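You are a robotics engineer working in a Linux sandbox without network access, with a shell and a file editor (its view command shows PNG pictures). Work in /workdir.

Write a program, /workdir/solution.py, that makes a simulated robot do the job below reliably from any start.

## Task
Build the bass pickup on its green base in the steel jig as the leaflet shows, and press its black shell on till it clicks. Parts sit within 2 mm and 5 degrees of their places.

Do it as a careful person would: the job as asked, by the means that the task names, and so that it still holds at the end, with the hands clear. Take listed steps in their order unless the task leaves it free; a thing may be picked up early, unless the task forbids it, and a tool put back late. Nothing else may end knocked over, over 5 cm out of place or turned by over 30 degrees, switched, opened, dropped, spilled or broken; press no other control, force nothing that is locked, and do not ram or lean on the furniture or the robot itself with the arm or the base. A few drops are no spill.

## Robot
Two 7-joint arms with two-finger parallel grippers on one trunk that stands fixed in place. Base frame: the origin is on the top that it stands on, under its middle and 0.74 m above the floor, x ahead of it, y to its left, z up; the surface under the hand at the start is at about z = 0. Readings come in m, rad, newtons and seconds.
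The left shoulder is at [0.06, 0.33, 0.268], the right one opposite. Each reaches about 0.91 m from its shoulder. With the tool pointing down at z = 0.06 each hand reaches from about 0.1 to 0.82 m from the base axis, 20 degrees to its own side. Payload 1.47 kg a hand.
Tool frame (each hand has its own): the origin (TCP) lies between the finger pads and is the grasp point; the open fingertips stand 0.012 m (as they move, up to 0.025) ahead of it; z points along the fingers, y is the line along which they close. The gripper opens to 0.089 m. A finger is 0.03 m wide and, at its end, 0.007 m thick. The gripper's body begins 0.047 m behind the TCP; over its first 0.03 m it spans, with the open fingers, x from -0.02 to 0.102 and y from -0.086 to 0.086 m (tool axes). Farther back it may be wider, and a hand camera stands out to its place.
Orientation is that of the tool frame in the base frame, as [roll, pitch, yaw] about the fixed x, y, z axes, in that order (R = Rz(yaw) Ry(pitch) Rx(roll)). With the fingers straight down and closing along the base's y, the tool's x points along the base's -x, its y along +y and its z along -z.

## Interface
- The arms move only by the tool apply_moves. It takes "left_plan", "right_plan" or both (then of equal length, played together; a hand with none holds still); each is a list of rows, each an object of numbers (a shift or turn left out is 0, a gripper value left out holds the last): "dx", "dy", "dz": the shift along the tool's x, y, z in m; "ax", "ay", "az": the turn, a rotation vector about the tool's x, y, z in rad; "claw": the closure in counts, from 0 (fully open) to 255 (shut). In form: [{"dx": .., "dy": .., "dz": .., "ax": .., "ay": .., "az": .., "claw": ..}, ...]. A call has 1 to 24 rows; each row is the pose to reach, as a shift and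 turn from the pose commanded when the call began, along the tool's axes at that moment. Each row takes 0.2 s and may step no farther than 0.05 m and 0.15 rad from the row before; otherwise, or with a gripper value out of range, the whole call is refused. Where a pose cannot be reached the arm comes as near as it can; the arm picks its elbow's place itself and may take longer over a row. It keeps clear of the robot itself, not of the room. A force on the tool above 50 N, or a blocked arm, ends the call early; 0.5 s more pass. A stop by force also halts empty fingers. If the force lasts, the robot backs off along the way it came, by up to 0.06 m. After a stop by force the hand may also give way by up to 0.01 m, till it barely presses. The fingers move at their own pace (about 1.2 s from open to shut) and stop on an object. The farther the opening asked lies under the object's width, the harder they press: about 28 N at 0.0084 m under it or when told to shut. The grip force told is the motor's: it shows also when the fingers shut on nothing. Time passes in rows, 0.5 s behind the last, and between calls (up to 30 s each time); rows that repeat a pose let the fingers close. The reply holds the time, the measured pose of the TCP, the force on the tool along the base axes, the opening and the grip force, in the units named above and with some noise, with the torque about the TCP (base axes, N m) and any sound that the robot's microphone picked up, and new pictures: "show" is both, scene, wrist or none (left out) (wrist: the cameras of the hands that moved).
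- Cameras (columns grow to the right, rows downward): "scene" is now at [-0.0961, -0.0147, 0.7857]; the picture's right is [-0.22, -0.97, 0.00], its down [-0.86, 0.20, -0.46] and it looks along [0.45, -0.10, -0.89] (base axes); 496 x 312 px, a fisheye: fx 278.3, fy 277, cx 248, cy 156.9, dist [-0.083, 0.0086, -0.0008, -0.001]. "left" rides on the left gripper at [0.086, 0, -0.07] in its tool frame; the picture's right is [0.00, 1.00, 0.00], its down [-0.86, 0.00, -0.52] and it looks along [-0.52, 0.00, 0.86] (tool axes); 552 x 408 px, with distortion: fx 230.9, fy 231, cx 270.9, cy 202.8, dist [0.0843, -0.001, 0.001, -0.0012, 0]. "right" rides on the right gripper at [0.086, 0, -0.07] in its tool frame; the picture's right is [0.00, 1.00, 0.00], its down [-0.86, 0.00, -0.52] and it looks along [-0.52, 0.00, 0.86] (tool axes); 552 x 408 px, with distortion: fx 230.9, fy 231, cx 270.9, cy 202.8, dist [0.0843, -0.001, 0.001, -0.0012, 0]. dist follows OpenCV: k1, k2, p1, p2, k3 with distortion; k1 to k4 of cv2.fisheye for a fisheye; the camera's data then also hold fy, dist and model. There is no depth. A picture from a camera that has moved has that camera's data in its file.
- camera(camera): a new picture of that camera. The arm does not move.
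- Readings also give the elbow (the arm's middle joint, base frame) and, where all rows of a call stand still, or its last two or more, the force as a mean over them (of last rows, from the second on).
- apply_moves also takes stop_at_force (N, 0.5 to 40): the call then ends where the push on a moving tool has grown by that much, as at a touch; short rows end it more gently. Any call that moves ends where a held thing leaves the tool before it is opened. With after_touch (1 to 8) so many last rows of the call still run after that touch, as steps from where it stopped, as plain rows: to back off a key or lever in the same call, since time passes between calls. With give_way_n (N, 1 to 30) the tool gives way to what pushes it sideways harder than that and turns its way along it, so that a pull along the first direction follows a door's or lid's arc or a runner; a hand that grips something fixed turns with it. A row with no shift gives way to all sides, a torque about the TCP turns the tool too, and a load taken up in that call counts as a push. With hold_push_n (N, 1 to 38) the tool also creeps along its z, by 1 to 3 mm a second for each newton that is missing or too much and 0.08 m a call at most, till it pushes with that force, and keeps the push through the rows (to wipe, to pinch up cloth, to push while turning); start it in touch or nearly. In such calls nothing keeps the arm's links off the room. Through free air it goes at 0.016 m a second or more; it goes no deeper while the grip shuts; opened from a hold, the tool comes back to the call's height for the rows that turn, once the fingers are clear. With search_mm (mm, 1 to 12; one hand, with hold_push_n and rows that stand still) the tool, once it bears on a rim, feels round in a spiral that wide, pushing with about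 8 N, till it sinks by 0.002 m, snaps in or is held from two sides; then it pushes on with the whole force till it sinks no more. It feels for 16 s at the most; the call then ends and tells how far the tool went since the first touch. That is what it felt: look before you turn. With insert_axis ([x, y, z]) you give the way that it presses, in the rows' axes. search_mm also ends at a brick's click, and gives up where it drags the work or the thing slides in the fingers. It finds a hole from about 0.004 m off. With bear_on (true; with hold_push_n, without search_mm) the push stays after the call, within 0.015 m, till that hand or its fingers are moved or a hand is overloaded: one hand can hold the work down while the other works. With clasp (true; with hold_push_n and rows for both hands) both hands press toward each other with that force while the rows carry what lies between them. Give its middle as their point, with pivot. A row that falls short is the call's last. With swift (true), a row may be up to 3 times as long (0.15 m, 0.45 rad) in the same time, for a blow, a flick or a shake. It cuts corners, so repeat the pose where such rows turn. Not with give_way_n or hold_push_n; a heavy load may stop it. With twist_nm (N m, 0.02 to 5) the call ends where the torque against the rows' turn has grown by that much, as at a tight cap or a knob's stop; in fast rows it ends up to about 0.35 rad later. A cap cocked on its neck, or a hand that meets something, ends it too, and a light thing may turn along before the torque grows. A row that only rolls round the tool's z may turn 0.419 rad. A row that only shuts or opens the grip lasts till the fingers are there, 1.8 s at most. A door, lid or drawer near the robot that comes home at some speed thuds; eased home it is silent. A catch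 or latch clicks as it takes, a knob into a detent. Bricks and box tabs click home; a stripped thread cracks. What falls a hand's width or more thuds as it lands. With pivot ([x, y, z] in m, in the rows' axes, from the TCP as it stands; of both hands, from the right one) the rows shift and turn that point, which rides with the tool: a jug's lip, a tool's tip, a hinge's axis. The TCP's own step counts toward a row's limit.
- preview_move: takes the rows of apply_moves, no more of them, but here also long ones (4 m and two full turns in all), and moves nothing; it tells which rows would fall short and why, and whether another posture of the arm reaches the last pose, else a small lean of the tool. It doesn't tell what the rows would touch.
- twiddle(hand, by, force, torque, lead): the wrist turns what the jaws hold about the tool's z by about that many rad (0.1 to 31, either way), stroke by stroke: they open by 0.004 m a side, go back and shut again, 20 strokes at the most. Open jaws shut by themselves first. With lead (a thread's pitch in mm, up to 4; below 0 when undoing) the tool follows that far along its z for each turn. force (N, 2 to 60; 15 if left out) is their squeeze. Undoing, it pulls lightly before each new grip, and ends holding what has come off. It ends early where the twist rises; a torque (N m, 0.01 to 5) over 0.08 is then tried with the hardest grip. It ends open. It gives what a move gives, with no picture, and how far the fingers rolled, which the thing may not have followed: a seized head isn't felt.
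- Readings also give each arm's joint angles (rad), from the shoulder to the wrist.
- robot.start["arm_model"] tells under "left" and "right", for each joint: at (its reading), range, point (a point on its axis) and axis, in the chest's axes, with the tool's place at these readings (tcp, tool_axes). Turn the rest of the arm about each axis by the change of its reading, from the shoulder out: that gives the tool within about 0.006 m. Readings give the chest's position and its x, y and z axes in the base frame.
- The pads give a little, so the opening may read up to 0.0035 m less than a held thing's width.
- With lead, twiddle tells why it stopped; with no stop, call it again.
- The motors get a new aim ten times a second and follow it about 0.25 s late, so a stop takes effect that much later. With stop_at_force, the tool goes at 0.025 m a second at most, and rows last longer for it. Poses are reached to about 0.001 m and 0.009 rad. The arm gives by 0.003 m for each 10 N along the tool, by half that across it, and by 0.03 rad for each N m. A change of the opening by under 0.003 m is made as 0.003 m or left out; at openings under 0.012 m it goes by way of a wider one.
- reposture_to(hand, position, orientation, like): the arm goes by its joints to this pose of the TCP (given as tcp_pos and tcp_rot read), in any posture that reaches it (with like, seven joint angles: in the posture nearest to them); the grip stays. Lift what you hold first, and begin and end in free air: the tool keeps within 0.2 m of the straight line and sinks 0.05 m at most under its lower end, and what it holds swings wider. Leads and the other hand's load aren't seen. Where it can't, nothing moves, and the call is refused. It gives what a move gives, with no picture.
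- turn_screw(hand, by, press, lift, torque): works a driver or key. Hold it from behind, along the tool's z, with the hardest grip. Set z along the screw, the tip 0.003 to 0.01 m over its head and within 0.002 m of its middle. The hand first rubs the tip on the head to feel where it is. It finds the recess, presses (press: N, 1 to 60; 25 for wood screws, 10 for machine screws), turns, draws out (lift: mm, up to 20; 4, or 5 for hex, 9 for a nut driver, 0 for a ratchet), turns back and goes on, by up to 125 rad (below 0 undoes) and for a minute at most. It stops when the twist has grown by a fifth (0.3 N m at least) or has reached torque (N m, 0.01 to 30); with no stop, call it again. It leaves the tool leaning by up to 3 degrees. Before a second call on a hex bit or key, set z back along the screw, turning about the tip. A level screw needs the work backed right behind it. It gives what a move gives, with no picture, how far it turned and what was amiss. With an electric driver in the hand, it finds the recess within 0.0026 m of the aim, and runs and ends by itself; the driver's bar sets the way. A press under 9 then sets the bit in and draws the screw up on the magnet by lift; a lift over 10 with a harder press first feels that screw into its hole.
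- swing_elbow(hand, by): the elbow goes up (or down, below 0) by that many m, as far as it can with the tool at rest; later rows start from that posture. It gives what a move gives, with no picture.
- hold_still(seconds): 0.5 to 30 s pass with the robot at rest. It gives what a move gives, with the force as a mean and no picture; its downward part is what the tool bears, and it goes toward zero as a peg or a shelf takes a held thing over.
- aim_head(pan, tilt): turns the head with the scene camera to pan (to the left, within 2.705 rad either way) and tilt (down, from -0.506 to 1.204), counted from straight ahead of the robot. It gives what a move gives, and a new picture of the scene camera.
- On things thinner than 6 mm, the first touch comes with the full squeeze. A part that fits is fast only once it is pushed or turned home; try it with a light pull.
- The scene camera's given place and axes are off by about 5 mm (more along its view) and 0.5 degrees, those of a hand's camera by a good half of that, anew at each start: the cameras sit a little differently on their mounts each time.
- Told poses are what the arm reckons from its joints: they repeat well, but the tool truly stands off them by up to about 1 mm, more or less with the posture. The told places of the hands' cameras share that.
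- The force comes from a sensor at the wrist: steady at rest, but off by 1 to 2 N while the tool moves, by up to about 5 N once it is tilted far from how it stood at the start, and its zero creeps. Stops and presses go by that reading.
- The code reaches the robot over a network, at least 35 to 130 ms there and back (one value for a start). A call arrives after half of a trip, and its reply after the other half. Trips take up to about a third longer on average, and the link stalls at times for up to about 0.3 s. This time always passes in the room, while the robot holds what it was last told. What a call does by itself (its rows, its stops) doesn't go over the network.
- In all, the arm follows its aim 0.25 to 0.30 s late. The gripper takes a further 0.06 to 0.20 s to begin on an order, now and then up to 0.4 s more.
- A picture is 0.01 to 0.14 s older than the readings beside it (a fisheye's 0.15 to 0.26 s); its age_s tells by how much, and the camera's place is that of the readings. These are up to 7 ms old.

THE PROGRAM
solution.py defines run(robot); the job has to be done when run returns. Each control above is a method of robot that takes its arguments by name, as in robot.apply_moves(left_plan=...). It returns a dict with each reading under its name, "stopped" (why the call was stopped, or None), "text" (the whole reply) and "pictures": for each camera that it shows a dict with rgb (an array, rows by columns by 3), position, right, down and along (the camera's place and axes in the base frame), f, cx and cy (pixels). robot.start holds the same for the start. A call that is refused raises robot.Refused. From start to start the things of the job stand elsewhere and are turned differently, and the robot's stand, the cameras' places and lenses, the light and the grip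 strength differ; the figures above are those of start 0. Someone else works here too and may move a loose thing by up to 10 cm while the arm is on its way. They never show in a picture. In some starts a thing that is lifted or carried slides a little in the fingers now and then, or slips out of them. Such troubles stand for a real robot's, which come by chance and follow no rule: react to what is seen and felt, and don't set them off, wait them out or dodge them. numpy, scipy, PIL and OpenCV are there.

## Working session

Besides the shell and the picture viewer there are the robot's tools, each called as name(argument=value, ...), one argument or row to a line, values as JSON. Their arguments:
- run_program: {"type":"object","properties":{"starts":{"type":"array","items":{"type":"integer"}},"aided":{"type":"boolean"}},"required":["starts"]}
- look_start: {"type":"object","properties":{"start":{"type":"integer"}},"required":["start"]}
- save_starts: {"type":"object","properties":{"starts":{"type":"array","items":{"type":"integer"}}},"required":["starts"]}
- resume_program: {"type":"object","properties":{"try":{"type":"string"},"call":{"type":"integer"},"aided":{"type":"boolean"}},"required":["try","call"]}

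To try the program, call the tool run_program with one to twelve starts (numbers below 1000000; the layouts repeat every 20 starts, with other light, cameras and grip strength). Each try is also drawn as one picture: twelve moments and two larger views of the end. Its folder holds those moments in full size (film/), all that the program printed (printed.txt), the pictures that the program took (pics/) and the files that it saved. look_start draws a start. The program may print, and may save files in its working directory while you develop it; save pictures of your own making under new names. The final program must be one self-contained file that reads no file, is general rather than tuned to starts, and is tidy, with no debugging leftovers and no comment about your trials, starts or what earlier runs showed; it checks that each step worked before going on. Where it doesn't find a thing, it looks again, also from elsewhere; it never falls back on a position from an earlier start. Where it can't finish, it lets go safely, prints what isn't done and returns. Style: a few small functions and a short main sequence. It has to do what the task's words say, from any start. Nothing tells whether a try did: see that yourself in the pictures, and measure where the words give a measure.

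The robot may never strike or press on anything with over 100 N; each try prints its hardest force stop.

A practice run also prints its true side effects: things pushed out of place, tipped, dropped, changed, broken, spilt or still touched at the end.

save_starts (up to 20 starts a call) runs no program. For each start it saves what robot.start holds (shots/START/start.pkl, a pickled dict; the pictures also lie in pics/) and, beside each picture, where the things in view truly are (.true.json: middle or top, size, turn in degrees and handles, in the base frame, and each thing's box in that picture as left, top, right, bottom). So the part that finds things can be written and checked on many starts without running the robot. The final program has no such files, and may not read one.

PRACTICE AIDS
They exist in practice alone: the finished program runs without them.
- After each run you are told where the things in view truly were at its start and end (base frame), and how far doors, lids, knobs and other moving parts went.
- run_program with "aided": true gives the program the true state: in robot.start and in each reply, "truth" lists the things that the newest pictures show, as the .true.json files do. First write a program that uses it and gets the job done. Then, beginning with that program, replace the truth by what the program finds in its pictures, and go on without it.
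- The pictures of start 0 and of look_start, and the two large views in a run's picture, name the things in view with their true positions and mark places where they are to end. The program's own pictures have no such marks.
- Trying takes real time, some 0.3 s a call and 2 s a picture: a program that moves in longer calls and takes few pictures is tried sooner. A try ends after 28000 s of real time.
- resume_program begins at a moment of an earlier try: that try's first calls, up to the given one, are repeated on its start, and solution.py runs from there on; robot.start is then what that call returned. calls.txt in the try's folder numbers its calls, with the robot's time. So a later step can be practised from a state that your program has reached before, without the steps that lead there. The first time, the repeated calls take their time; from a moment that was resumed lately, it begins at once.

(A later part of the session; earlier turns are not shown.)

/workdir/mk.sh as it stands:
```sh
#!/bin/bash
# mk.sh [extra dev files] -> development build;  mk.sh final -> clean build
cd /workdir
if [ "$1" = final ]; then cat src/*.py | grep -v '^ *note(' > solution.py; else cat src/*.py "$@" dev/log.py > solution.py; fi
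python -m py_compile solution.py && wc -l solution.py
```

View /workdir/tmp/a.png

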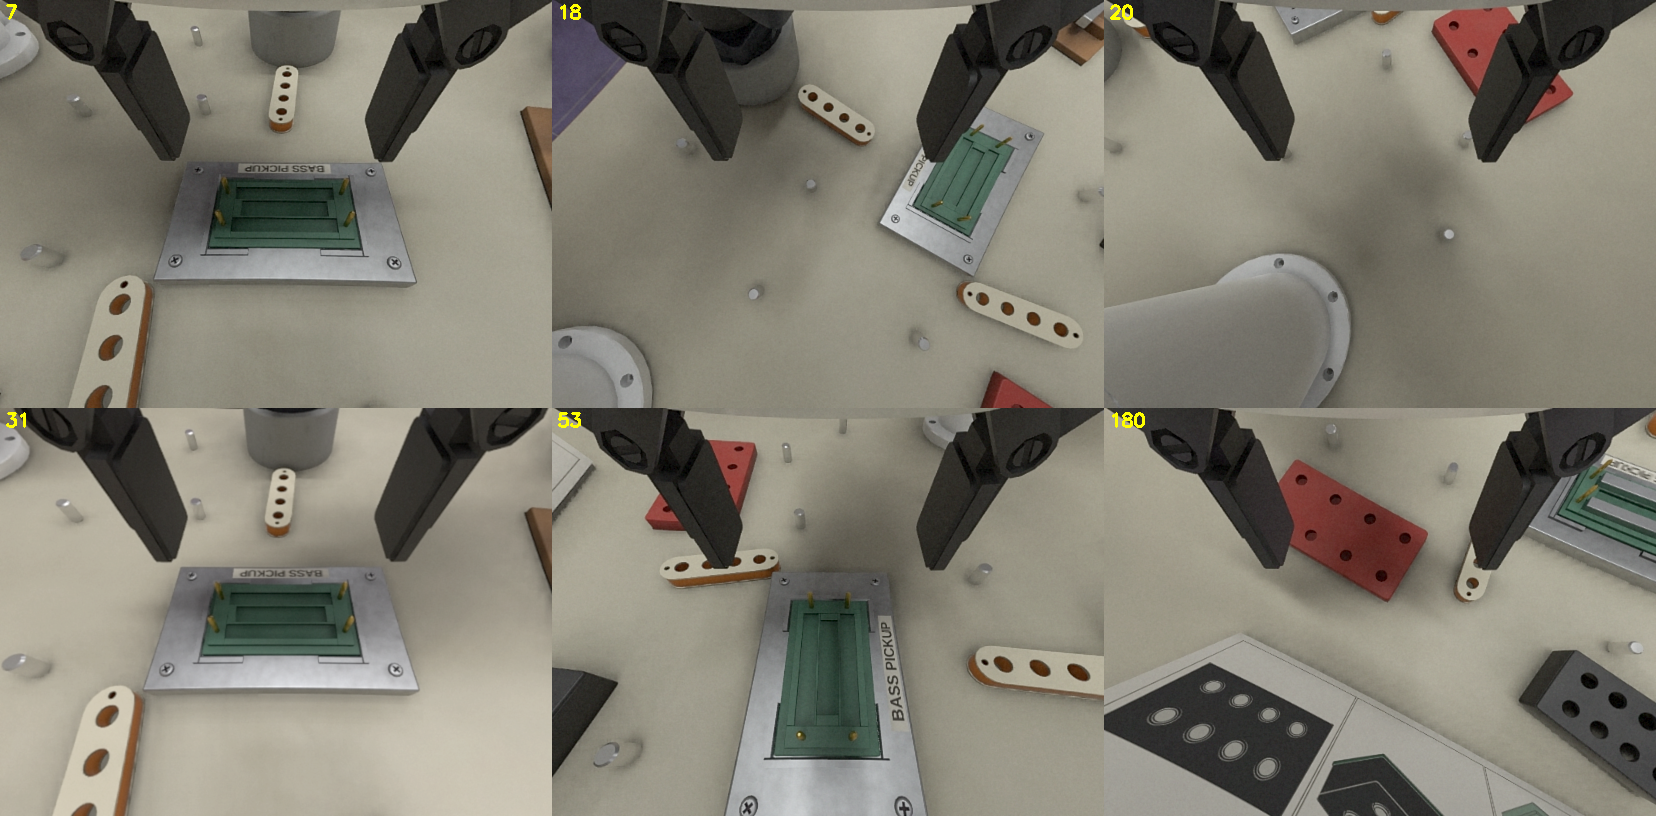

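```bash
cd /workdir; ./mk.sh
```

```text
1529 solution.py
```

run_program(
  starts=[33,59,37,38,27,31,20,26,29,34],
  aided=true,
)

```text
start 33: the program ran to its end; ended at 1008 s after 591 calls; force stops 0; side effects: none; picture: runs/031_start33/film.png
truly, at the start (base frame, m): ferrite bar middle [0.169, 0.236, 0.018], turned -106.0 degrees; keeper bar middle [0.222, 0.221, 0.018], turned -106.0 degrees; keeper bar middle [0.275, 0.206, 0.018], turned -106.0 degrees; pickup coil middle [0.109, -0.01, 0.006], turned -5.0 degrees; pickup coil middle [0.326, -0.092, 0.006], turned -170.0 degrees; pole piece middle [0.293, -0.265, 0.008], turned 113.0 degrees; pole piece middle [0.343, 0.033, 0.008], turned 138.0 degrees; pole piece middle [0.359, 0.178, 0.008], turned 68.0 degrees; pickup shell middle [0.399, 0.037, 0.011], turned -99.0 degrees; pole stand middle [0.366, -0.21, 0.006], turned -90.0 degrees; leaflet middle [0.564, -0.013, 0.133], turned -85.0 degrees; ribbed board middle [0.222, 0.221, 0.007], turned -106.0 degrees; pickup base middle [0.241, -0.01, 0.023], turned -90.0 degrees; scrap tray middle [0.316, 0.41, 0.014], turned -90.0 degrees
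truly, at the end (base frame, m): keeper bar middle [0.23, -0.009, 0.018], turned -90.0 degrees; keeper bar middle [0.254, -0.01, 0.018], turned -90.0 degrees; pickup coil middle [0.23, -0.01, 0.028], turned 90.0 degrees; pickup coil middle [0.254, -0.01, 0.028], turned -90.0 degrees; pole piece middle [0.254, 0.019, 0.03], turned 43.0 degrees; pole piece middle [0.23, 0.0, 0.03], turned 67.0 degrees; pole piece middle [0.254, 0.0, 0.03], turned -43.0 degrees; pole piece middle [0.23, 0.018, 0.03], turned -134.0 degrees; pole piece middle [0.254, -0.019, 0.03], turned -72.0 degrees; pickup shell middle [0.242, -0.01, 0.026], turned -91.0 degrees; scrap tray middle [0.316, 0.41, 0.014], turned -90.0 degrees; pole stand middle [0.366, -0.21, 0.006], turned -90.0 degrees; leaflet middle [0.589, 0.61, 0.133], turned -90.0 degrees
calls 581 pics 142 cpu 107

start 59: the program ran to its end; ended at 21 s after 14 calls; force stops 0; side effects: none; picture: runs/031_start59/film.png
truly, at the start (base frame, m): ferrite bar middle [0.096, 0.157, 0.018], turned -86.0 degrees; keeper bar middle [0.151, 0.161, 0.018], turned -86.0 degrees; keeper bar middle [0.205, 0.164, 0.018], turned -86.0 degrees; pickup coil middle [0.205, -0.288, 0.006], turned -161.0 degrees; pickup coil middle [0.093, 0.048, 0.006], turned -61.0 degrees; pole piece middle [0.381, -0.145, 0.008], turned 33.0 degrees; pole piece middle [0.387, -0.335, 0.008], turned -126.0 degrees; pole piece middle [0.326, -0.109, 0.008], turned -37.0 degrees; pole piece middle [0.271, -0.092, 0.008], turned 29.0 degrees; pole piece middle [0.378, -0.039, 0.008], turned -1.0 degrees; pickup shell middle [0.33, 0.124, 0.011], turned 29.0 degrees; leaflet middle [0.53, -0.042, 0.133], turned -90.0 degrees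; pole stand middle [0.316, -0.21, 0.006], turned -90.0 degrees; pickup base middle [0.191, -0.01, 0.023], turned -90.0 degrees
truly, at the end (base frame, m): ferrite bar middle [0.096, 0.157, 0.018], turned -86.0 degrees; keeper bar middle [0.151, 0.161, 0.018], turned -86.0 degrees; keeper bar middle [0.205, 0.164, 0.018], turned -86.0 degrees; pickup coil middle [0.205, -0.288, 0.006], turned -161.0 degrees; pickup coil middle [0.093, 0.048, 0.006], turned -61.0 degrees; pole piece middle [0.381, -0.145, 0.008], turned 33.0 degrees; pole piece middle [0.141, -0.112, 0.008], turned -132.0 degrees; pole piece middle [0.387, -0.335, 0.008], turned -126.0 degrees; pole piece middle [0.326, -0.109, 0.008], turned -37.0 degrees; pole piece middle [0.108, -0.2, 0.008], turned -179.0 degrees; pole piece middle [0.198, -0.17, 0.008], turned 42.0 degrees; pole piece middle [0.378, -0.039, 0.008], turned -1.0 degrees; pickup shell middle [0.33, 0.124, 0.011], turned 29.0 degrees; scrap tray middle [0.266, 0.41, 0.014], turned -90.0 degrees; leaflet middle [0.539, 0.61, 0.133], turned -90.0 degrees; pole stand middle [0.316, -0.21, 0.006], turned -90.0 degrees
the right hand's camera did not find the jig; not done: keeper bar, keeper bar, ferrite bar, coil, coil, pole piece, pole piece, pole piece, pole piece, pole piece, pole piece, pole piece, pole piece, shell, pressing the shell home
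calls 14 pics 5 cpu 2

start 37: the program ran to its end; ended at 1108 s after 674 calls; force stops 0; side effects: none; picture: runs/031_start37/film.png
truly, at the start (base frame, m): ferrite bar middle [0.227, 0.26, 0.018], turned -106.0 degrees; keeper bar middle [0.28, 0.245, 0.018], turned -106.0 degrees; keeper bar middle [0.333, 0.23, 0.018], turned -106.0 degrees; pickup coil middle [0.516, -0.213, 0.006], turned 4.0 degrees; pickup coil middle [0.139, -0.206, 0.006], turned -163.0 degrees; pole piece middle [0.386, 0.127, 0.008], turned 168.0 degrees; pole piece middle [0.211, -0.043, 0.008], turned -144.0 degrees; pole piece middle [0.292, -0.09, 0.008], turned 18.0 degrees; pole piece middle [0.325, -0.189, 0.008], turned 13.0 degrees; pole piece middle [0.205, 0.066, 0.008], turned -123.0 degrees; pole piece middle [0.423, 0.077, 0.008], turned 116.0 degrees; pickup shell middle [0.477, -0.298, 0.011], turned 159.0 degrees; leaflet middle [0.574, 0.036, 0.133], turned -90.0 degrees; pickup base middle [0.291, 0.04, 0.023], turned -90.0 degrees; pole stand middle [0.416, -0.16, 0.006], turned -90.0 degrees; ribbed board middle [0.28, 0.245, 0.007], turned -106.0 degrees
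truly, at the end (base frame, m): ferrite bar middle [0.292, 0.041, 0.018], turned -90.0 degrees; keeper bar middle [0.304, 0.041, 0.018], turned -90.0 degrees; keeper bar middle [0.28, 0.041, 0.018], turned 90.0 degrees; pickup coil middle [0.304, 0.041, 0.028], turned 90.0 degrees; pickup coil middle [0.279, 0.041, 0.028], turned 90.0 degrees; pole piece middle [0.28, 0.031, 0.03], turned -130.0 degrees; pole piece middle [0.303, 0.069, 0.03], turned -49.0 degrees; pole piece middle [0.304, 0.032, 0.03], turned -180.0 degrees; pole piece middle [0.279, 0.05, 0.03], turned -37.0 degrees; pole piece middle [0.303, 0.051, 0.03], turned 106.0 degrees; pickup shell middle [0.291, 0.04, 0.026], turned 90.0 degrees; scrap tray middle [0.366, 0.46, 0.014], turned -90.0 degrees; pole stand middle [0.415, -0.16, 0.006], turned -89.0 degrees; rusty plate middle [0.366, 0.85, 0.019], turned 0.0 degrees
the fingers missed the ferrite bar
the coil is not in the fingers
the pole piece is no longer at [0.385 0.127 0.   ]
the pole piece is no longer at [0.205 0.065 0.   ]
the pole piece is no longer at [0.422 0.077 0.   ]
calls 658 pics 172 cpu 101

start 38: the program ran to its end; ended at 954 s after 557 calls; force stops 0; side effects: none; picture: runs/031_start38/film.png
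truly, at the start (base frame, m): ferrite bar middle [0.296, 0.235, 0.018], turned -121.0 degrees; keeper bar middle [0.343, 0.206, 0.018], turned -121.0 degrees; keeper bar middle [0.39, 0.178, 0.018], turned -121.0 degrees; pickup coil middle [0.367, -0.34, 0.006], turned 138.0 degrees; pickup coil middle [0.341, -0.202, 0.006], turned -106.0 degrees; pole piece middle [0.286, -0.206, 0.008], turned 90.0 degrees; pole piece middle [0.496, -0.209, 0.008], turned -1.0 degrees; pole piece middle [0.272, -0.15, 0.008], turned -141.0 degrees; pole piece middle [0.416, -0.057, 0.008], turned 140.0 degrees; pole piece middle [0.49, -0.182, 0.008], turned -88.0 degrees; pole piece middle [0.412, -0.086, 0.008], turned -20.0 degrees; pickup shell middle [0.421, 0.018, 0.011], turned 28.0 degrees; leaflet middle [0.618, 0.025, 0.133], turned -92.0 degrees; pickup base middle [0.291, -0.01, 0.023], turned -90.0 degrees; pole stand middle [0.416, -0.21, 0.006], turned -90.0 degrees; ribbed board middle [0.343, 0.206, 0.007], turned -121.0 degrees
truly, at the end (base frame, m): ferrite bar middle [0.292, -0.01, 0.018], turned -90.0 degrees; pickup coil middle [0.28, -0.009, 0.028], turned 90.0 degrees; pickup coil middle [0.304, -0.009, 0.028], turned -90.0 degrees; pole piece middle [0.28, 0.019, 0.03], turned 122.0 degrees; pole piece middle [0.304, 0.019, 0.03], turned -104.0 degrees; pole piece middle [0.28, -0.018, 0.03], turned 141.0 degrees; pole piece middle [0.304, -0.038, 0.03], turned -171.0 degrees; pole piece middle [0.304, 0.0, 0.03], turned -177.0 degrees; pickup shell middle [0.292, -0.01, 0.026], turned 90.0 degrees; chrome plate middle [0.366, 0.61, 0.035], turned -90.0 degrees; rusty plate middle [0.366, 0.8, 0.019], turned 0.0 degrees; pole stand middle [0.416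, -0.21, 0.006], turned -90.0 degrees; scrap tray middle [0.366, 0.41, 0.014], turned -90.0 degrees; plate rest middle [0.366, 0.8, 0.009], turned -90.0 degrees
calls 557 pics 145 cpu 89

start 27: the program ran to its end; ended at 942 s after 578 calls; force stops 0; side effects: none; picture: runs/031_start27/film.png
truly, at the start (base frame, m): ferrite bar middle [0.262, 0.15, 0.018], turned -82.0 degrees; keeper bar middle [0.316, 0.158, 0.018], turned -82.0 degrees; keeper bar middle [0.371, 0.165, 0.018], turned -82.0 degrees; pickup coil middle [0.438, -0.078, 0.006], turned -7.0 degrees; pickup coil middle [0.413, 0.046, 0.006], turned 14.0 degrees; pole piece middle [0.482, -0.182, 0.008], turned -103.0 degrees; pole piece middle [0.484, 0.067, 0.008], turned 116.0 degrees; pole piece middle [0.367, -0.049, 0.008], turned -31.0 degrees; pole piece middle [0.322, -0.268, 0.008], turned -11.0 degrees; ribbed board middle [0.316, 0.158, 0.007], turned -82.0 degrees; leaflet middle [0.619, -0.031, 0.133], turned -88.0 degrees; pole stand middle [0.416, -0.21, 0.006], turned -90.0 degrees; pickup base middle [0.291, -0.01, 0.023], turned -90.0 degrees; scrap tray middle [0.366, 0.41, 0.014], turned -90.0 degrees
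truly, at the end (base frame, m): pickup coil middle [0.303, -0.009, 0.028], turned -90.0 degrees; pickup coil middle [0.28, -0.01, 0.028], turned 90.0 degrees; pole piece middle [0.28, -0.038, 0.03], turned 69.0 degrees; pole piece middle [0.303, 0.0, 0.03], turned 165.0 degrees; pole piece middle [0.304, -0.038, 0.03], turned -157.0 degrees; pole piece middle [0.303, -0.019, 0.03], turned -43.0 degrees; pole piece middle [0.28, -0.019, 0.03], turned 152.0 degrees; pole piece middle [0.303, 0.019, 0.03], turned 58.0 degrees; pickup shell middle [0.291, -0.01, 0.026], turned 91.0 degrees; rusty plate middle [0.366, 0.8, 0.019], turned 0.0 degrees; pole stand middle [0.416, -0.21, 0.006], turned -90.0 degrees; scrap tray middle [0.366, 0.41, 0.014], turned -90.0 degrees; plate rest middle [0.366, 0.8, 0.009], turned -90.0 degrees
the lying pole piece is no longer at [0.266 0.392 0.   ]
calls 578 pics 155 cpu 96

start 31: the program ran to its end; ended at 905 s after 568 calls; force stops 0; side effects: none; picture: runs/031_start31/film.png
truly, at the start (base frame, m): ferrite bar middle [0.268, 0.154, 0.018], turned -100.0 degrees; keeper bar middle [0.322, 0.145, 0.018], turned -100.0 degrees; keeper bar middle [0.376, 0.135, 0.018], turned -100.0 degrees; pickup coil middle [0.169, -0.055, 0.006], turned -4.0 degrees; pickup coil middle [0.288, -0.202, 0.006], turned -68.0 degrees; pole piece middle [0.357, -0.031, 0.008], turned 138.0 degrees; pole piece middle [0.314, -0.339, 0.008], turned -114.0 degrees; pole piece middle [0.471, -0.031, 0.008], turned -162.0 degrees; pole piece middle [0.308, -0.28, 0.008], turned -143.0 degrees; pole piece middle [0.354, -0.186, 0.008], turned -36.0 degrees; pickup shell middle [0.385, 0.293, 0.011], turned 175.0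 degrees; pole stand middle [0.416, -0.21, 0.006], turned -90.0 degrees; ribbed board middle [0.322, 0.145, 0.007], turned -100.0 degrees; leaflet middle [0.616, -0.068, 0.133], turned -88.0 degrees; pickup base middle [0.291, -0.01, 0.023], turned -90.0 degrees; scrap tray middle [0.366, 0.41, 0.014], turned -90.0 degrees
truly, at the end (base frame, m): pickup coil middle [0.28, -0.009, 0.028], turned 90.0 degrees; pickup coil middle [0.303, -0.009, 0.028], turned -90.0 degrees; pole piece middle [0.28, 0.0, 0.03], turned -137.0 degrees; pole piece middle [0.303, -0.019, 0.03], turned -177.0 degrees; pole piece middle [0.28, -0.019, 0.03], turned -18.0 degrees; pole piece middle [0.303, 0.0, 0.03], turned -74.0 degrees; pickup shell middle [0.291, -0.009, 0.026], turned 90.0 degrees; rusty plate middle [0.366, 0.8, 0.019], turned 0.0 degrees; pole stand middle [0.416, -0.21, 0.006], turned -90.0 degrees; scrap tray middle [0.366, 0.41, 0.014], turned -90.0 degrees; leaflet middle [0.616, -0.068, 0.133], turned -88.0 degrees
calls 539 pics 140 cpu 88

start 20: the program ran to its end; ended at 897 s after 547 calls; force stops 0; side effects: none; picture: runs/031_start20/film.png
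truly, at the start (base frame, m): ferrite bar middle [0.239, 0.249, 0.018], turned -79.0 degrees; keeper bar middle [0.293, 0.259, 0.018], turned -79.0 degrees; keeper bar middle [0.347, 0.269, 0.018], turned -79.0 degrees; pickup coil middle [0.263, -0.086, 0.006], turned 97.0 degrees; pickup coil middle [0.223, -0.245, 0.006], turned 47.0 degrees; pole piece middle [0.361, -0.079, 0.008], turned -6.0 degrees; pole piece middle [0.358, -0.017, 0.008], turned 5.0 degrees; pole piece middle [0.305, 0.14, 0.008], turned 63.0 degrees; pole piece middle [0.387, -0.017, 0.008], turned 164.0 degrees; pole piece middle [0.343, -0.327, 0.008], turned 2.0 degrees; pickup shell middle [0.374, 0.057, 0.011], turned 108.0 degrees; pole stand middle [0.366, -0.16, 0.006], turned -90.0 degrees; leaflet middle [0.571, -0.02, 0.133], turned -93.0 degrees; ribbed board middle [0.293, 0.259, 0.007], turned -79.0 degrees; pickup base middle [0.241, 0.04, 0.023], turned -90.0 degrees; scrap tray middle [0.316, 0.46, 0.014], turned -90.0 degrees
truly, at the end (base frame, m): keeper bar middle [0.229, 0.041, 0.018], turned 90.0 degrees; pickup coil middle [0.253, 0.04, 0.028], turned 90.0 degrees; pole piece middle [0.253, 0.068, 0.03], turned -73.0 degrees; pole piece middle [0.229, 0.05, 0.03], turned 94.0 degrees; pole piece middle [0.229, 0.012, 0.03], turned 16.0 degrees; pole piece middle [0.253, 0.012, 0.03], turned 74.0 degrees; pickup shell middle [0.241, 0.04, 0.026], turned 90.0 degrees; scrap tray middle [0.316, 0.46, 0.014], turned -90.0 degrees; rusty plate middle [0.316, 0.85, 0.019], turned 0.0 degrees; pole stand middle [0.366, -0.16, 0.006], turned -90.0 degrees; leaflet middle [0.59, 0.66, 0.133], turned -90.0 degrees
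calls 547 pics 144 cpu 77

start 26: the program ran to its end; ended at 927 s after 568 calls; force stops 0; side effects: none; picture: runs/031_start26/film.png
truly, at the start (base frame, m): ferrite bar middle [0.309, 0.161, 0.018], turned -78.0 degrees; keeper bar middle [0.363, 0.173, 0.018], turned -78.0 degrees; keeper bar middle [0.417, 0.184, 0.018], turned -78.0 degrees; pickup coil middle [0.279, -0.215, 0.006], turned 77.0 degrees; pickup coil middle [0.189, -0.084, 0.006], turned -122.0 degrees; pole piece middle [0.305, -0.316, 0.008], turned -75.0 degrees; pole piece middle [0.297, -0.135, 0.008], turned 176.0 degrees; pole piece middle [0.357, -0.117, 0.008], turned -50.0 degrees; pole piece middle [0.364, -0.027, 0.008], turned 24.0 degrees; pole piece middle [0.467, -0.331, 0.008], turned -110.0 degrees; pickup shell middle [0.421, -0.006, 0.011], turned 103.0 degrees; leaflet middle [0.599, -0.053, 0.133], turned -96.0 degrees; pole stand middle [0.416, -0.21, 0.006], turned -90.0 degrees; ribbed board middle [0.363, 0.173, 0.007], turned -78.0 degrees; pickup base middle [0.291, -0.01, 0.023], turned -90.0 degrees
truly, at the end (base frame, m): pickup shell middle [0.291, -0.01, 0.026], turned 90.0 degrees; dome knob middle [0.366, 0.558, 0.053], turned -90.0 degrees; chrome plate middle [0.366, 0.61, 0.035], turned -90.0 degrees; rusty plate middle [0.366, 0.8, 0.019], turned 0.0 degrees; pole stand middle [0.416, -0.21, 0.006], turned -90.0 degrees; scrap tray middle [0.366, 0.41, 0.014], turned -90.0 degrees; plate rest middle [0.366, 0.8, 0.009], turned -90.0 degrees; leaflet middle [0.599, -0.053, 0.133], turned -96.0 degrees
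the shell is no longer under the hand
calls 568 pics 151 cpu 91

start 29: the program ran to its end; ended at 1036 s after 640 calls; force stops 0; side effects: none; picture: runs/031_start29/film.png
truly, at the start (base frame, m): ferrite bar middle [0.219, 0.189, 0.018], turned -105.0 degrees; keeper bar middle [0.273, 0.175, 0.018], turned -105.0 degrees; keeper bar middle [0.326, 0.161, 0.018], turned -105.0 degrees; pickup coil middle [0.17, -0.053, 0.006], turned -24.0 degrees; pickup coil middle [0.418, -0.379, 0.006], turned -6.0 degrees; pole piece middle [0.403, 0.035, 0.008], turned -56.0 degrees; pole piece middle [0.297, -0.2, 0.008], turned -34.0 degrees; pole piece middle [0.427, -0.094, 0.008], turned 44.0 degrees; pole piece middle [0.415, -0.039, 0.008], turned -41.0 degrees; pole piece middle [0.537, -0.236, 0.008], turned 113.0 degrees; pole piece middle [0.337, -0.146, 0.008], turned 3.0 degrees; pole piece middle [0.385, -0.019, 0.008], turned -136.0 degrees; pole piece middle [0.366, 0.022, 0.008], turned 77.0 degrees; pickup shell middle [0.172, -0.235, 0.011], turned 34.0 degrees; pole stand middle [0.416, -0.26, 0.006], turned -90.0 degrees; leaflet middle [0.618, 0.014, 0.133], turned -92.0 degrees
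truly, at the end (base frame, m): pickup shell middle [0.292, -0.059, 0.026], turned 91.0 degrees; chrome plate middle [0.366, 0.56, 0.035], turned -90.0 degrees; knurled nut middle [0.366, 0.508, 0.039], turned -90.0 degrees; rusty plate middle [0.366, 0.75, 0.019], turned 0.0 degrees; pole stand middle [0.416, -0.26, 0.006], turned -90.0 degrees; scrap tray middle [0.366, 0.36, 0.014], turned -90.0 degrees
the pole piece is not in the fingers
the pole piece is no longer at [0.263 0.381 0.   ]
the pole piece is no longer at [0.336 0.012 0.   ]
calls 632 pics 162 cpu 111

start 34: the program ran to its end; ended at 922 s after 542 calls; force stops 0; side effects: none; picture: runs/031_start34/film.png
truly, at the start (base frame, m): ferrite bar middle [0.327, 0.225, 0.018], turned -68.0 degrees; keeper bar middle [0.378, 0.246, 0.018], turned -68.0 degrees; keeper bar middle [0.429, 0.266, 0.018], turned -68.0 degrees; pickup coil middle [0.163, 0.082, 0.006], turned 1.0 degrees; pickup coil middle [0.181, 0.152, 0.006], turned -152.0 degrees; pole piece middle [0.359, -0.089, 0.008], turned -7.0 degrees; pole piece middle [0.446, 0.044, 0.008], turned -71.0 degrees; pole piece middle [0.398, 0.149, 0.008], turned -89.0 degrees; pole piece middle [0.39, -0.024, 0.008], turned -104.0 degrees; pole piece middle [0.292, -0.246, 0.008], turned 163.0 degrees; pickup shell middle [0.169, -0.056, 0.011], turned 70.0 degrees; pole stand middle [0.416, -0.16, 0.006], turned -90.0 degrees; ribbed board middle [0.378, 0.246, 0.007], turned -68.0 degrees; leaflet middle [0.621, 0.054, 0.133], turned -90.0 degrees; pickup base middle [0.291, 0.04, 0.023], turned -90.0 degrees; scrap tray middle [0.366, 0.46, 0.014], turned -90.0 degrees
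truly, at the end (base frame, m): keeper bar middle [0.304, 0.041, 0.018], turned 90.0 degrees; keeper bar middle [0.28, 0.041, 0.018], turned 90.0 degrees; pickup coil middle [0.279, 0.041, 0.028], turned 90.0 degrees; pickup coil middle [0.304, 0.041, 0.028], turned 90.0 degrees; pole piece middle [0.28, 0.05, 0.03], turned 135.0 degrees; pole piece middle [0.304, 0.05, 0.03], turned 106.0 degrees; pole piece middle [0.28, 0.032, 0.03], turned 87.0 degrees; pole piece middle [0.304, 0.069, 0.03], turned 104.0 degrees; pole piece middle [0.304, 0.031, 0.03], turned -179.0 degrees; pole piece middle [0.304, 0.013, 0.03], turned -137.0 degrees; pickup shell middle [0.291, 0.041, 0.026], turned 90.0 degrees; scrap tray middle [0.366, 0.46, 0.014], turned -90.0 degrees; pole stand middle [0.416, -0.16, 0.006], turned -90.0 degrees; rusty plate middle [0.366, 0.85, 0.019], turned 0.0 degrees; plate rest middle [0.366, 0.85, 0.009], turned -90.0 degrees
calls 542 pics 140 cpu 71
```

```bash
cd /workdir && wc -l src/*.py && cat mk.sh && cat src/00_head.py src/10_arm.py src/20_hand.py
```

```text
   78 src/00_head.py
  100 src/10_arm.py
  232 src/20_hand.py
  152 src/30_view.py
   57 src/35_chart.py
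  129 src/40_parts.py
  191 src/50_bench.py
   79 src/60_grip.py
  154 src/65_pick.py
   91 src/68_watch.py
  194 src/70_build.py
 1457 total
#!/bin/bash
# mk.sh [extra dev files] -> development build;  mk.sh final -> clean build
cd /workdir
if [ "$1" = final ]; then cat src/*.py | grep -v '^ *note(' > solution.py; else cat src/*.py "$@" dev/log.py > solution.py; fi
python -m py_compile solution.py && wc -l solution.py
"""Build the bass pickup in its jig: keeper bars, ferrite bar, coils, pole pieces, shell."""
import collections
import contextlib
import copy
import functools
import heapq
import itertools

import cv2
import numpy as np
from scipy.spatial.transform import Rotation

MM = 0.001
UP = np.array([0.0, 0.0, 1.0])


class Trouble(Exception):
    """A step did not work out."""


class Slip(Exception):
    """The fingers have lost what they held."""


class DeadEnd(Exception):
    """The job cannot be finished."""


def turn(vector):
    return Rotation.from_rotvec(vector).as_matrix()


def unit(vectors):
    return vectors / (np.linalg.norm(vectors, axis=-1, keepdims=True) + 1e-12)


def wrapped(angle):
    return (angle + np.pi) % (2 * np.pi) - np.pi


def frame(position, yaw=0.0, axes=None):
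    pose = np.eye(4)
    pose[:3, :3] = turn(yaw * UP) if axes is None else axes
    pose[:3, 3] = position
    return pose


def downward(position, yaw, lean=0.0):
    """Tool pose with the fingers down and the camera's side toward yaw."""
    return frame(position, axes=turn(yaw * UP) @ turn([np.pi, 0, 0]) @ turn([0, lean, 0]))


def shifted(pose, shift):
    return frame(pose[:3, 3] + shift, axes=pose[:3, :3])


def carry(pose, points):
    return np.asarray(points) @ pose[:3, :3].T + pose[:3, 3]


def heading(pose):
    return np.arctan2(pose[1, 0], pose[0, 0])


def tilt(pose):
    return np.arccos(min(pose[2, 2], 1))


def step_between(a, b):
    """Shift and turn from pose a to pose b, in a's axes."""
    step = np.linalg.inv(a) @ b
    return np.r_[step[:3, 3], Rotation.from_matrix(step[:3, :3]).as_rotvec()]


def stepped(pose, step):
    return pose @ frame(step[:3], axes=turn(step[3:]))


# ---------------------------------------------------------------- arms

# Balls round the upright right arm: the joint that carries each, its place from the shoulder, its radius.
ARM_BALLS = np.array([
    [0, 0, 0, -.21, .055], [0, 0, 0, -.14, .05], [0, 0, 0, -.07, .05], [1, 0, 0, 0, .055],
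    [2, 0, .078, 0, .052], [2, 0, .07, .09, .05], [2, 0, .005, .11, .052], [2, 0, 0, .18, .048],
    [3, .02, 0, .24, .05], [3, .052, -.01, .293, .055], [4, .052, -.068, .293, .05],
    [4, .015, -.066, .335, .048], [4, -.025, -.058, .385, .05], [4, -.025, 0, .40, .05],
    [5, -.025, 0, .48, .045], [5, -.025, -.02, .55, .045], [5, -.025, -.05, .63, .04],
    [6, -.025, 0, .635, .042], [6, -.095, 0, .635, .042], [6, -.101, 0, .70, .042]])
# Balls round the shut hand, in the tool frame; the first column spreads them with the opening.
HAND_BALLS = np.array([
    [0, 0, 0, -.135, .042], [0, 0, .018, -.085, .032], [0, 0, -.018, -.085, .032],
    [0, .086, 0, -.077, .024], [0, .06, 0, -.115, .018],
    [.4, 0, .028, -.042, .022], [-.4, 0, -.028, -.042, .022],
    [.5, 0, .01, -.012, .015], [-.5, 0, -.01, -.012, .015]])
# Points under the camera and along the back of the hand and the wrist, in the tool frame.
BODY = np.array([(.07, 0, -.05), (.1, 0, -.05), *((-.02, y, z) for y in (-.06, -.03, 0, .03, .06) for z in (-.05, -.075)),
                 *((0.4 * z - .012, y, z) for y in (-.04, -.02, 0, .02, .04) for z in (-.09, -.115, -.14, -.165, -.19))])
FINGER = np.array([[0, 0], [7.5, 0], [11, 25], [15, 45], [17, 62], [0, 62]]) * MM  # its section: out from the pad, up from the tip
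FULL_OPENING = 0.089


def tip_reach(opening):
    """How far the fingertips stand ahead of the TCP at this opening."""
    return -0.0297 + np.sqrt(0.055 ** 2 - (opening / 2 - 0.009) ** 2)


def finger_points(opening):
    """Points on both fingers, in the tool frame."""
    x, out, up = (g.ravel() for g in np.meshgrid(np.linspace(-15, 15, 7) * MM, [0, 1], np.arange(5) * 9 * MM))
    points = np.c_[x, opening / 2 + out * np.interp(up, FINGER[1:5, 1], FINGER[1:5, 0]), tip_reach(opening) - up]
    return np.r_[points, points * [1, -1, 1]]


class Chain:
    """Kinematics of one arm, for many postures at once."""

    def __init__(self, start, side):
        model, chest = start["arm_model"][side], np.array(start["chest position"])
        self.limits = np.array(model["range"])
        self.points, self.axes = np.array(model["point"]) + chest, np.array(model["axis"])
        upright = self.links(-np.array([model["at"]]))[0]
        self.tool = upright[7] @ frame(model["tcp"] + chest, axes=np.array(model["tool_axes"]).T)
        self.points = np.array([carry(t, p) for t, p in zip(upright, self.points)])
        self.axes = np.array([t[:3, :3] @ a for t, a in zip(upright, self.axes)])
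        self.shoulder = self.points[0]
        self.arm_balls = ARM_BALLS[:, 1:4] * [1, 1 if side == "right" else -1, 1] + self.shoulder

    def links(self, q):
        links = [np.tile(np.eye(4), (len(q), 1, 1))]
        for point, axis, angles in zip(self.points, self.axes, q.T):
            joint = links[0].copy()
            joint[:, :3, :3] = turn(angles[:, None] * axis)
            joint[:, :3, 3] = point - joint[:, :3, :3] @ point
            links.append(links[-1] @ joint)
        return np.stack(links, 1)

    def tools(self, q):
        return self.links(q)[:, 7] @ self.tool

    def solve(self, q, goals, rounds=25):
        """The postures next to q that reach the goals, and whether they do."""
        for _ in range(rounds):
            links = self.links(q)
            tool = links[:, 7] @ self.tool
            twist = Rotation.from_matrix(goals[..., :3, :3] @ tool[:, :3, :3].mT).as_rotvec()
            miss = np.c_[goals[..., :3, 3] - tool[:, :3, 3], twist * 0.3]
            axes = np.einsum("njab,jb->nja", links[:, :7, :3, :3], self.axes)
            points = np.einsum("njab,jb->nja", links[:, :7, :3, :3], self.points) + links[:, :7, :3, 3]
            rates = np.concatenate([np.cross(axes, tool[:, None, :3, 3] - points), axes * 0.3], 2)
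            change = (rates @ np.linalg.solve(rates.mT @ rates + 1e-5 * np.eye(6), miss[..., None]))[..., 0]
            q = q + change / np.maximum(1, 2.5 * np.abs(change).max(1, keepdims=True))
        return q, np.abs(miss).max(1) < 0.5 * MM

    def postures(self, goal):
        """Postures with the elbow up that reach the goal, swung to either side."""
        sense, way = self.axes[0, 2], goal[:3, 3] - self.shoulder
        swing, lean = (g.ravel() for g in np.meshgrid(np.linspace(-2.4, 2.4, 13), [-0.6, -0.2, 0.2, 0.6]))
        bearing = np.arctan2(way[1], way[0])
        seeds = np.tile([0, 0, 0, 2.2, 0, 0.8, 0.0], (len(swing), 1))
        seeds[:, 0], seeds[:, 1], seeds[:, 2] = sense * (bearing - swing), lean, sense * swing
        seeds[:, 6] = sense * wrapped(bearing - heading(goal))
        q, reached = self.solve(seeds, goal)
        middle = self.limits.mean(1)
        q = middle + wrapped(q - middle)
        return q[reached & (self.slack(q) > 0.06)]

    def slack(self, q):
        return np.minimum(q - self.limits[:, 0], self.limits[:, 1] - q).min(-1)

    def balls(self, q, opening):
        links = self.links(q)
        owners = links[:, ARM_BALLS[:, 0].astype(int)]
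        arm = np.einsum("nsab,sb->nsa", owners[..., :3, :3], self.arm_balls) + owners[..., :3, 3]
        tool = links[:, 7] @ self.tool
        hand = (HAND_BALLS[:, 1:4] + np.outer(HAND_BALLS[:, 0], [0, opening, 0])) @ tool[:, :3, :3].mT
        return np.concatenate([arm, hand + tool[:, None, :3, 3]], 1), np.r_[ARM_BALLS[:, 4], HAND_BALLS[:, 4]]


class Room:
    """What the arms must keep off: the head's post, the walls ahead and to the right, and the leaflets."""

    POST = np.array([[0, 0, .02, .055], [.055, .012, .097, .02], [.055, -.012, .097, .02], [.025, 0, .097, .032],
                     *([-.012, 0, z, .028] for z in np.arange(.06, .7, .03))])

    def __init__(self, corner, leaflets):
        self.corner, self.leaflets = corner, leaflets

    def distance(self, points):
        gaps = [self.corner[0] - points[..., 0], points[..., 1] - self.corner[1], ball_gap(points, self.POST[:, :3], self.POST[:, 3])]
        for foot in self.leaflets:
            depth, side, height = np.moveaxis(carry(np.linalg.inv(foot), points), -1, 0)
            gaps.append(box_gap(np.stack([0.454 * height - 0.891 * depth, np.abs(side) - 0.21, height - 0.265], -1)))
        return np.min(gaps, 0)


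def box_gap(beyond):
    """Distance from a box, below zero inside it, given how far points lie beyond each pair of its faces."""
    return np.linalg.norm(np.maximum(beyond, 0), axis=-1) + np.minimum(beyond.max(-1), 0)


def ball_gap(points, centres, radii):
    return (np.linalg.norm(points[..., None, :] - centres, axis=-1) - radii).min(-1)


CLEAR = 0.05  # what is carried at this height passes over everything on the table
FOOT_MARGIN = 0.025  # the robot keeps its hand about this far off the arm's own foot
DETOURS = np.array([[-.08, 0, 0], [.08, 0, 0], [0, 0, .08], [.16, 0, .04], [-.12, 0, .1]])


class Hand:
    """One arm with its gripper and camera."""

    def __init__(self, robot, side):
        self.robot, self.side, self.chain = robot, side, Chain(robot.start, side)
        self.room = self.other = self.jig = self.load = None
        self.sense, self.clicked = 1 if side == "right" else -1, False
        self.mount, self.bias = np.zeros(6), np.zeros(3)
        self.read(robot.start)
        self.aim = self.pose

    def read(self, reply):
        side = self.side
        axes = Rotation.from_euler("xyz", reply[side + "_tcp_rot"]).as_matrix()
        self.pose = frame(reply[side + "_tcp_pos"] + self.bias, axes=axes)
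        self.joints = np.array(reply[side + "_joint angles"])
        self.opening, self.force = reply[side + "_width"], np.array(reply[side + "_ft_force"])
        self.reply, self.clicked = reply, self.clicked or "heard: snap" in reply["text"]

    def look(self):
        """A picture from this hand. Its camera's told pose is finer than the tool's, so it is kept."""
        view = View(self.robot.camera(camera=self.side)["pictures"][self.side], self.mount, self.opening)
        pose = view.told @ np.linalg.inv(CAMERA)
        drift = 0.3 * (pose[:3, 3] - self.pose[:3, 3])
        self.pose, self.bias, self.aim = pose, self.bias + drift, shifted(self.aim, drift)
        return view

    def clearance(self, q, opening):
        """The least gap between this arm and anything tall, for each posture."""
        centres, radii = self.chain.balls(q, opening)
        others, other_radii = self.other.chain.balls(self.other.joints[None], self.other.opening)
        gaps = np.minimum(self.room.distance(centres), ball_gap(centres, others[0], other_radii) - 0.01)
        wrist = len(ARM_BALLS) - 4
        own = radii[:7] + FOOT_MARGIN * (np.arange(7) < 3)
        gaps[:, wrist:] = np.minimum(gaps[:, wrist:], ball_gap(centres[:, wrist:], centres[:, None, :7], own))
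        gaps[:, wrist:wrist + 4] = np.minimum(gaps[:, wrist:wrist + 4], centres[:, wrist:wrist + 4, 2] - 0.025)
        return (gaps - radii)[:, 4:].min(1)

    def options(self, goal, opening, below=None):
        """Postures for the goal, the best first, with their costs; below is a pose to go on to."""
        q = self.chain.postures(goal)
        if not len(q):
            return q, np.zeros(0), np.zeros(0)
        gap, slack = self.clearance(q, opening), self.chain.slack(q)
        if below is not None:
            lower, reached = self.chain.solve(q, below, 6)
            gap = np.where(reached, np.minimum(gap, self.clearance(lower, opening)), -1)
            slack = np.minimum(slack, self.chain.slack(lower))
        cost = (100 * np.maximum(0.04 - gap, 0) + 8 * np.maximum(0.25 - slack, 0) + np.abs(q[:, 4])
                + 0.1 * np.abs(q[:, 2]) + 0.15 * np.abs(q - self.joints)[:, :3].max(1))
        order = [i for i in np.argsort(cost) if slack[i] > 0.04 and gap[i] > -0.005]
        return q[order], cost[order], gap[order]

    def route(self, goal, posture, via):
        """Postures along straight lines through via to the goal."""
        corners = np.array([self.pose[:3, 3], *via, goal[:3, 3]])
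        along = np.r_[0, np.cumsum(np.linalg.norm(np.diff(corners, axis=0), axis=1) + 1e-6)]
        share = np.linspace(0, 1, 25)
        q = self.joints + np.outer(share, posture - self.joints)
        poses = self.chain.tools(q)
        poses[:, :3, 3] = np.transpose([np.interp(share * along[-1], along, c) for c in corners.T])
        q, reached = self.chain.solve(q, poses, 6)
        return q if reached.all() and self.chain.slack(q).min() > 0.02 else None

    def legs(self, route):
        """The fewest stops on a route between which the joints can go straight, and the gap kept."""
        points, tools, gap = self.extremes(), self.chain.tools(route), self.clearance(route, self.opening).min()
        floor = min(carry(tool, points)[:, 2].min() for tool in tools[[0, -1]]) - 0.005
        for count in (1, 2, 3, 4, 6, 12):
            stops = np.arange(0, len(route), (len(route) - 1) // count)
            q = np.transpose([np.interp(np.arange(len(route)), stops, joint) for joint in route[stops].T])
            swept, kept = self.chain.tools(q), self.clearance(q, self.opening).min()
            high = (swept[:, 2, :3] @ points.T + swept[:, 2, 3:]).min() > floor
            if high and np.abs(swept - tools)[:, :3, 3].max() < 0.08 and kept > gap - 0.01:
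                break
        return route[stops[1:]], kept if high else -1

    def ways(self, goal, below):
        """Stops on ways to the goal: first those that keep well clear of the room, then the tight ones."""
        postures, _, gaps = self.options(goal, self.opening, below)
        here = self.clearance(self.joints[None], self.opening)[0]
        middle, tight = (self.pose[:3, 3] + goal[:3, 3]) / 2, []
        for via in [[], *([middle + way] for way in DETOURS)]:
            for posture, end in list(zip(postures, gaps))[:16:2]:
                route = self.route(goal, posture, via)
                if route is not None:
                    stops, gap = self.legs(route)
                    if gap > min(0.02, here - 0.003, end - 0.003):
                        yield stops
                    elif gap > min(0.003, here - 0.003):
                        tight.append((gap, stops))
        yield from (stops for _, stops in sorted(tight, key=lambda way: -way[0]))
        share, chance = np.linspace(0, 1, 25)[:, None], np.random.default_rng(0)
        for size, posture in itertools.product(np.linspace(0, 0.8, 40), postures[:16:4]):
            route = self.joints + share * (posture - self.joints) + np.sin(np.pi * share) * chance.normal(0, size, 7)
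            stops, gap = self.legs(route)
            if gap > min(0.015, here - 0.003, gaps[0] - 0.003) and self.chain.slack(stops).min() > 0.02:
                yield stops

    def travel(self, goal, below=None):
        """Go through free air to the goal, in a posture from which the pose below is in reach too."""
        for attempt in range(8):
            stops = next(itertools.islice(self.ways(goal, below), attempt, None), None)
            if stops is None:
                break
            with contextlib.suppress(self.robot.Refused):
                for posture, pose in zip(stops, [*self.chain.tools(stops)[:-1], goal]):
                    back = self.joints, self.pose
                    if self.reposture(posture, pose):
                        self.reposture(*back)
                        raise Trouble(f"the {self.side} arm met something on its way")
                return
        raise Trouble(f"the {self.side} hand has no free way to {goal[:3, 3].round(3)}")

    def reposture(self, posture, pose):
        self.read(self.robot.reposture_to(
            hand=self.side, position=(pose[:3, 3] - self.bias).tolist(), like=posture.tolist(),
            orientation=Rotation.from_matrix(pose[:3, :3]).as_euler("xyz").tolist()))
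        return self.arrive(pose)

    def arrive(self, goal):
        """Take note of where a move ended and that the load is still there; tells if it ended early."""
        stopped = self.reply["stopped"] or ""
        self.aim = self.pose if stopped else goal
        if self.load and (self.opening < 5 * MM or "left the tool" in stopped):
            note("  opening", self.opening * 1000, self.pose, stopped[:40])
            lost, self.load = self.load, None
            raise Slip(f"the {lost.kind.name} is not in the fingers")
        return bool(stopped)

    def peer(self, spot, height, yaws=np.arange(12) * np.pi / 6, lean=0.0):
        """A picture of a spot on the table, from as nearly over it as the camera can get."""
        plans = []
        for slant in (0.3, 0.55, 0.8):
            for yaw in yaws:
                tool = downward([0, 0, 0], yaw, lean)
                eye = carry(frame([*spot[:2], height], yaw), [(slant - 0.6 * lean) * height, 0, 0])
                goal = shifted(tool, eye - carry(tool, CAMERA[:3, 3]))
                costs = self.options(goal, FULL_OPENING)[1]
                if len(costs):
                    plans.append((costs[0] + 3 * slant + 0.1 * abs(wrapped(yaw - heading(self.pose))), goal))
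            if plans and min(cost for cost, _ in plans) < 3 * slant + 1:
                break
        for _, goal in sorted(plans, key=lambda plan: plan[0])[:4]:
            with contextlib.suppress(Trouble):
                self.travel(goal)
                self.grip(FULL_OPENING)
                return [self.look()]
        return []

    def rows(self, goal, pace=0.02, rest=0):
        step = step_between(self.aim, goal)
        count = int(min(24 - rest, 1 + max(np.linalg.norm(step[:3]) / pace, np.linalg.norm(step[3:]) / 0.12)))
        shares = [*np.linspace(0, 1, count + 1)[1:], *[1] * rest]
        return [dict(zip(("dx", "dy", "dz", "ax", "ay", "az"), (step * share).tolist())) for share in shares]

    def reaches(self, goal):
        return "would fall short" not in self.robot.preview_move(**{self.side + "_plan": self.rows(goal)})["text"]

    def move(self, goal, pace=0.02, opening=None, rest=0, **manner):
        """Go straight to a near pose, pace metres a row; tells if the move was stopped."""
        rows = self.rows(goal, pace, rest)
        if opening is not None:
            rows = [dict(row, claw=255 * (1 - opening / FULL_OPENING)) for row in rows]
        self.read(self.robot.apply_moves(**{self.side + "_plan": rows}, **manner))
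        return self.arrive(goal)

    def grip(self, opening):
        if abs(opening - self.opening) > 2 * MM:
            self.move(self.aim, opening=opening)

    def rise(self, height=CLEAR):
        """Go straight up till the fingertips and the load are at least this high."""
        climb = height - carry(self.pose, self.extremes())[:, 2].min()
        if climb > MM:
            self.move(shifted(self.aim, climb * UP), pace=0.01)

    def extremes(self):
        return np.r_[finger_points(self.opening), BODY, self.load.corners() if self.load else BODY]

    def release(self, play):
        self.load = None
        self.grip(min(self.opening + play, FULL_OPENING))
        self.rise()

    def touch(self, spot, yaw, opening=0.0, force=4):
        """Lower the fingertips on a spot till they push with this force; gives how far above it they do."""
        pose = downward(spot + tip_reach(opening) * UP, yaw)
        self.travel(shifted(pose, (CLEAR - spot[2]) * UP), pose)
        self.move(self.aim, opening=opening, rest=1 + int(abs(opening - self.opening) / 0.015))
        self.move(shifted(pose, -(3 + 0.35 * force) * MM * UP), pace=2 * MM, stop_at_force=force)
        return (self.pose - pose)[2, 3]

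    def wiggle(self, size):
        """Rub to and fro under a light push, so that a part under the fingertips finds its seat."""
        path = [(0, 0), (1, 0), (0, 0), (-1, 0), (0, 0), (0, 0.6), (0, 0), (0, -0.6), (0, 0)]
        rows = [dict(dx=size * x, dy=size * y) for x, y in path for _ in range(2)]
        self.read(self.robot.apply_moves(**{self.side + "_plan": rows}, hold_push_n=5))
        self.aim = self.pose
```

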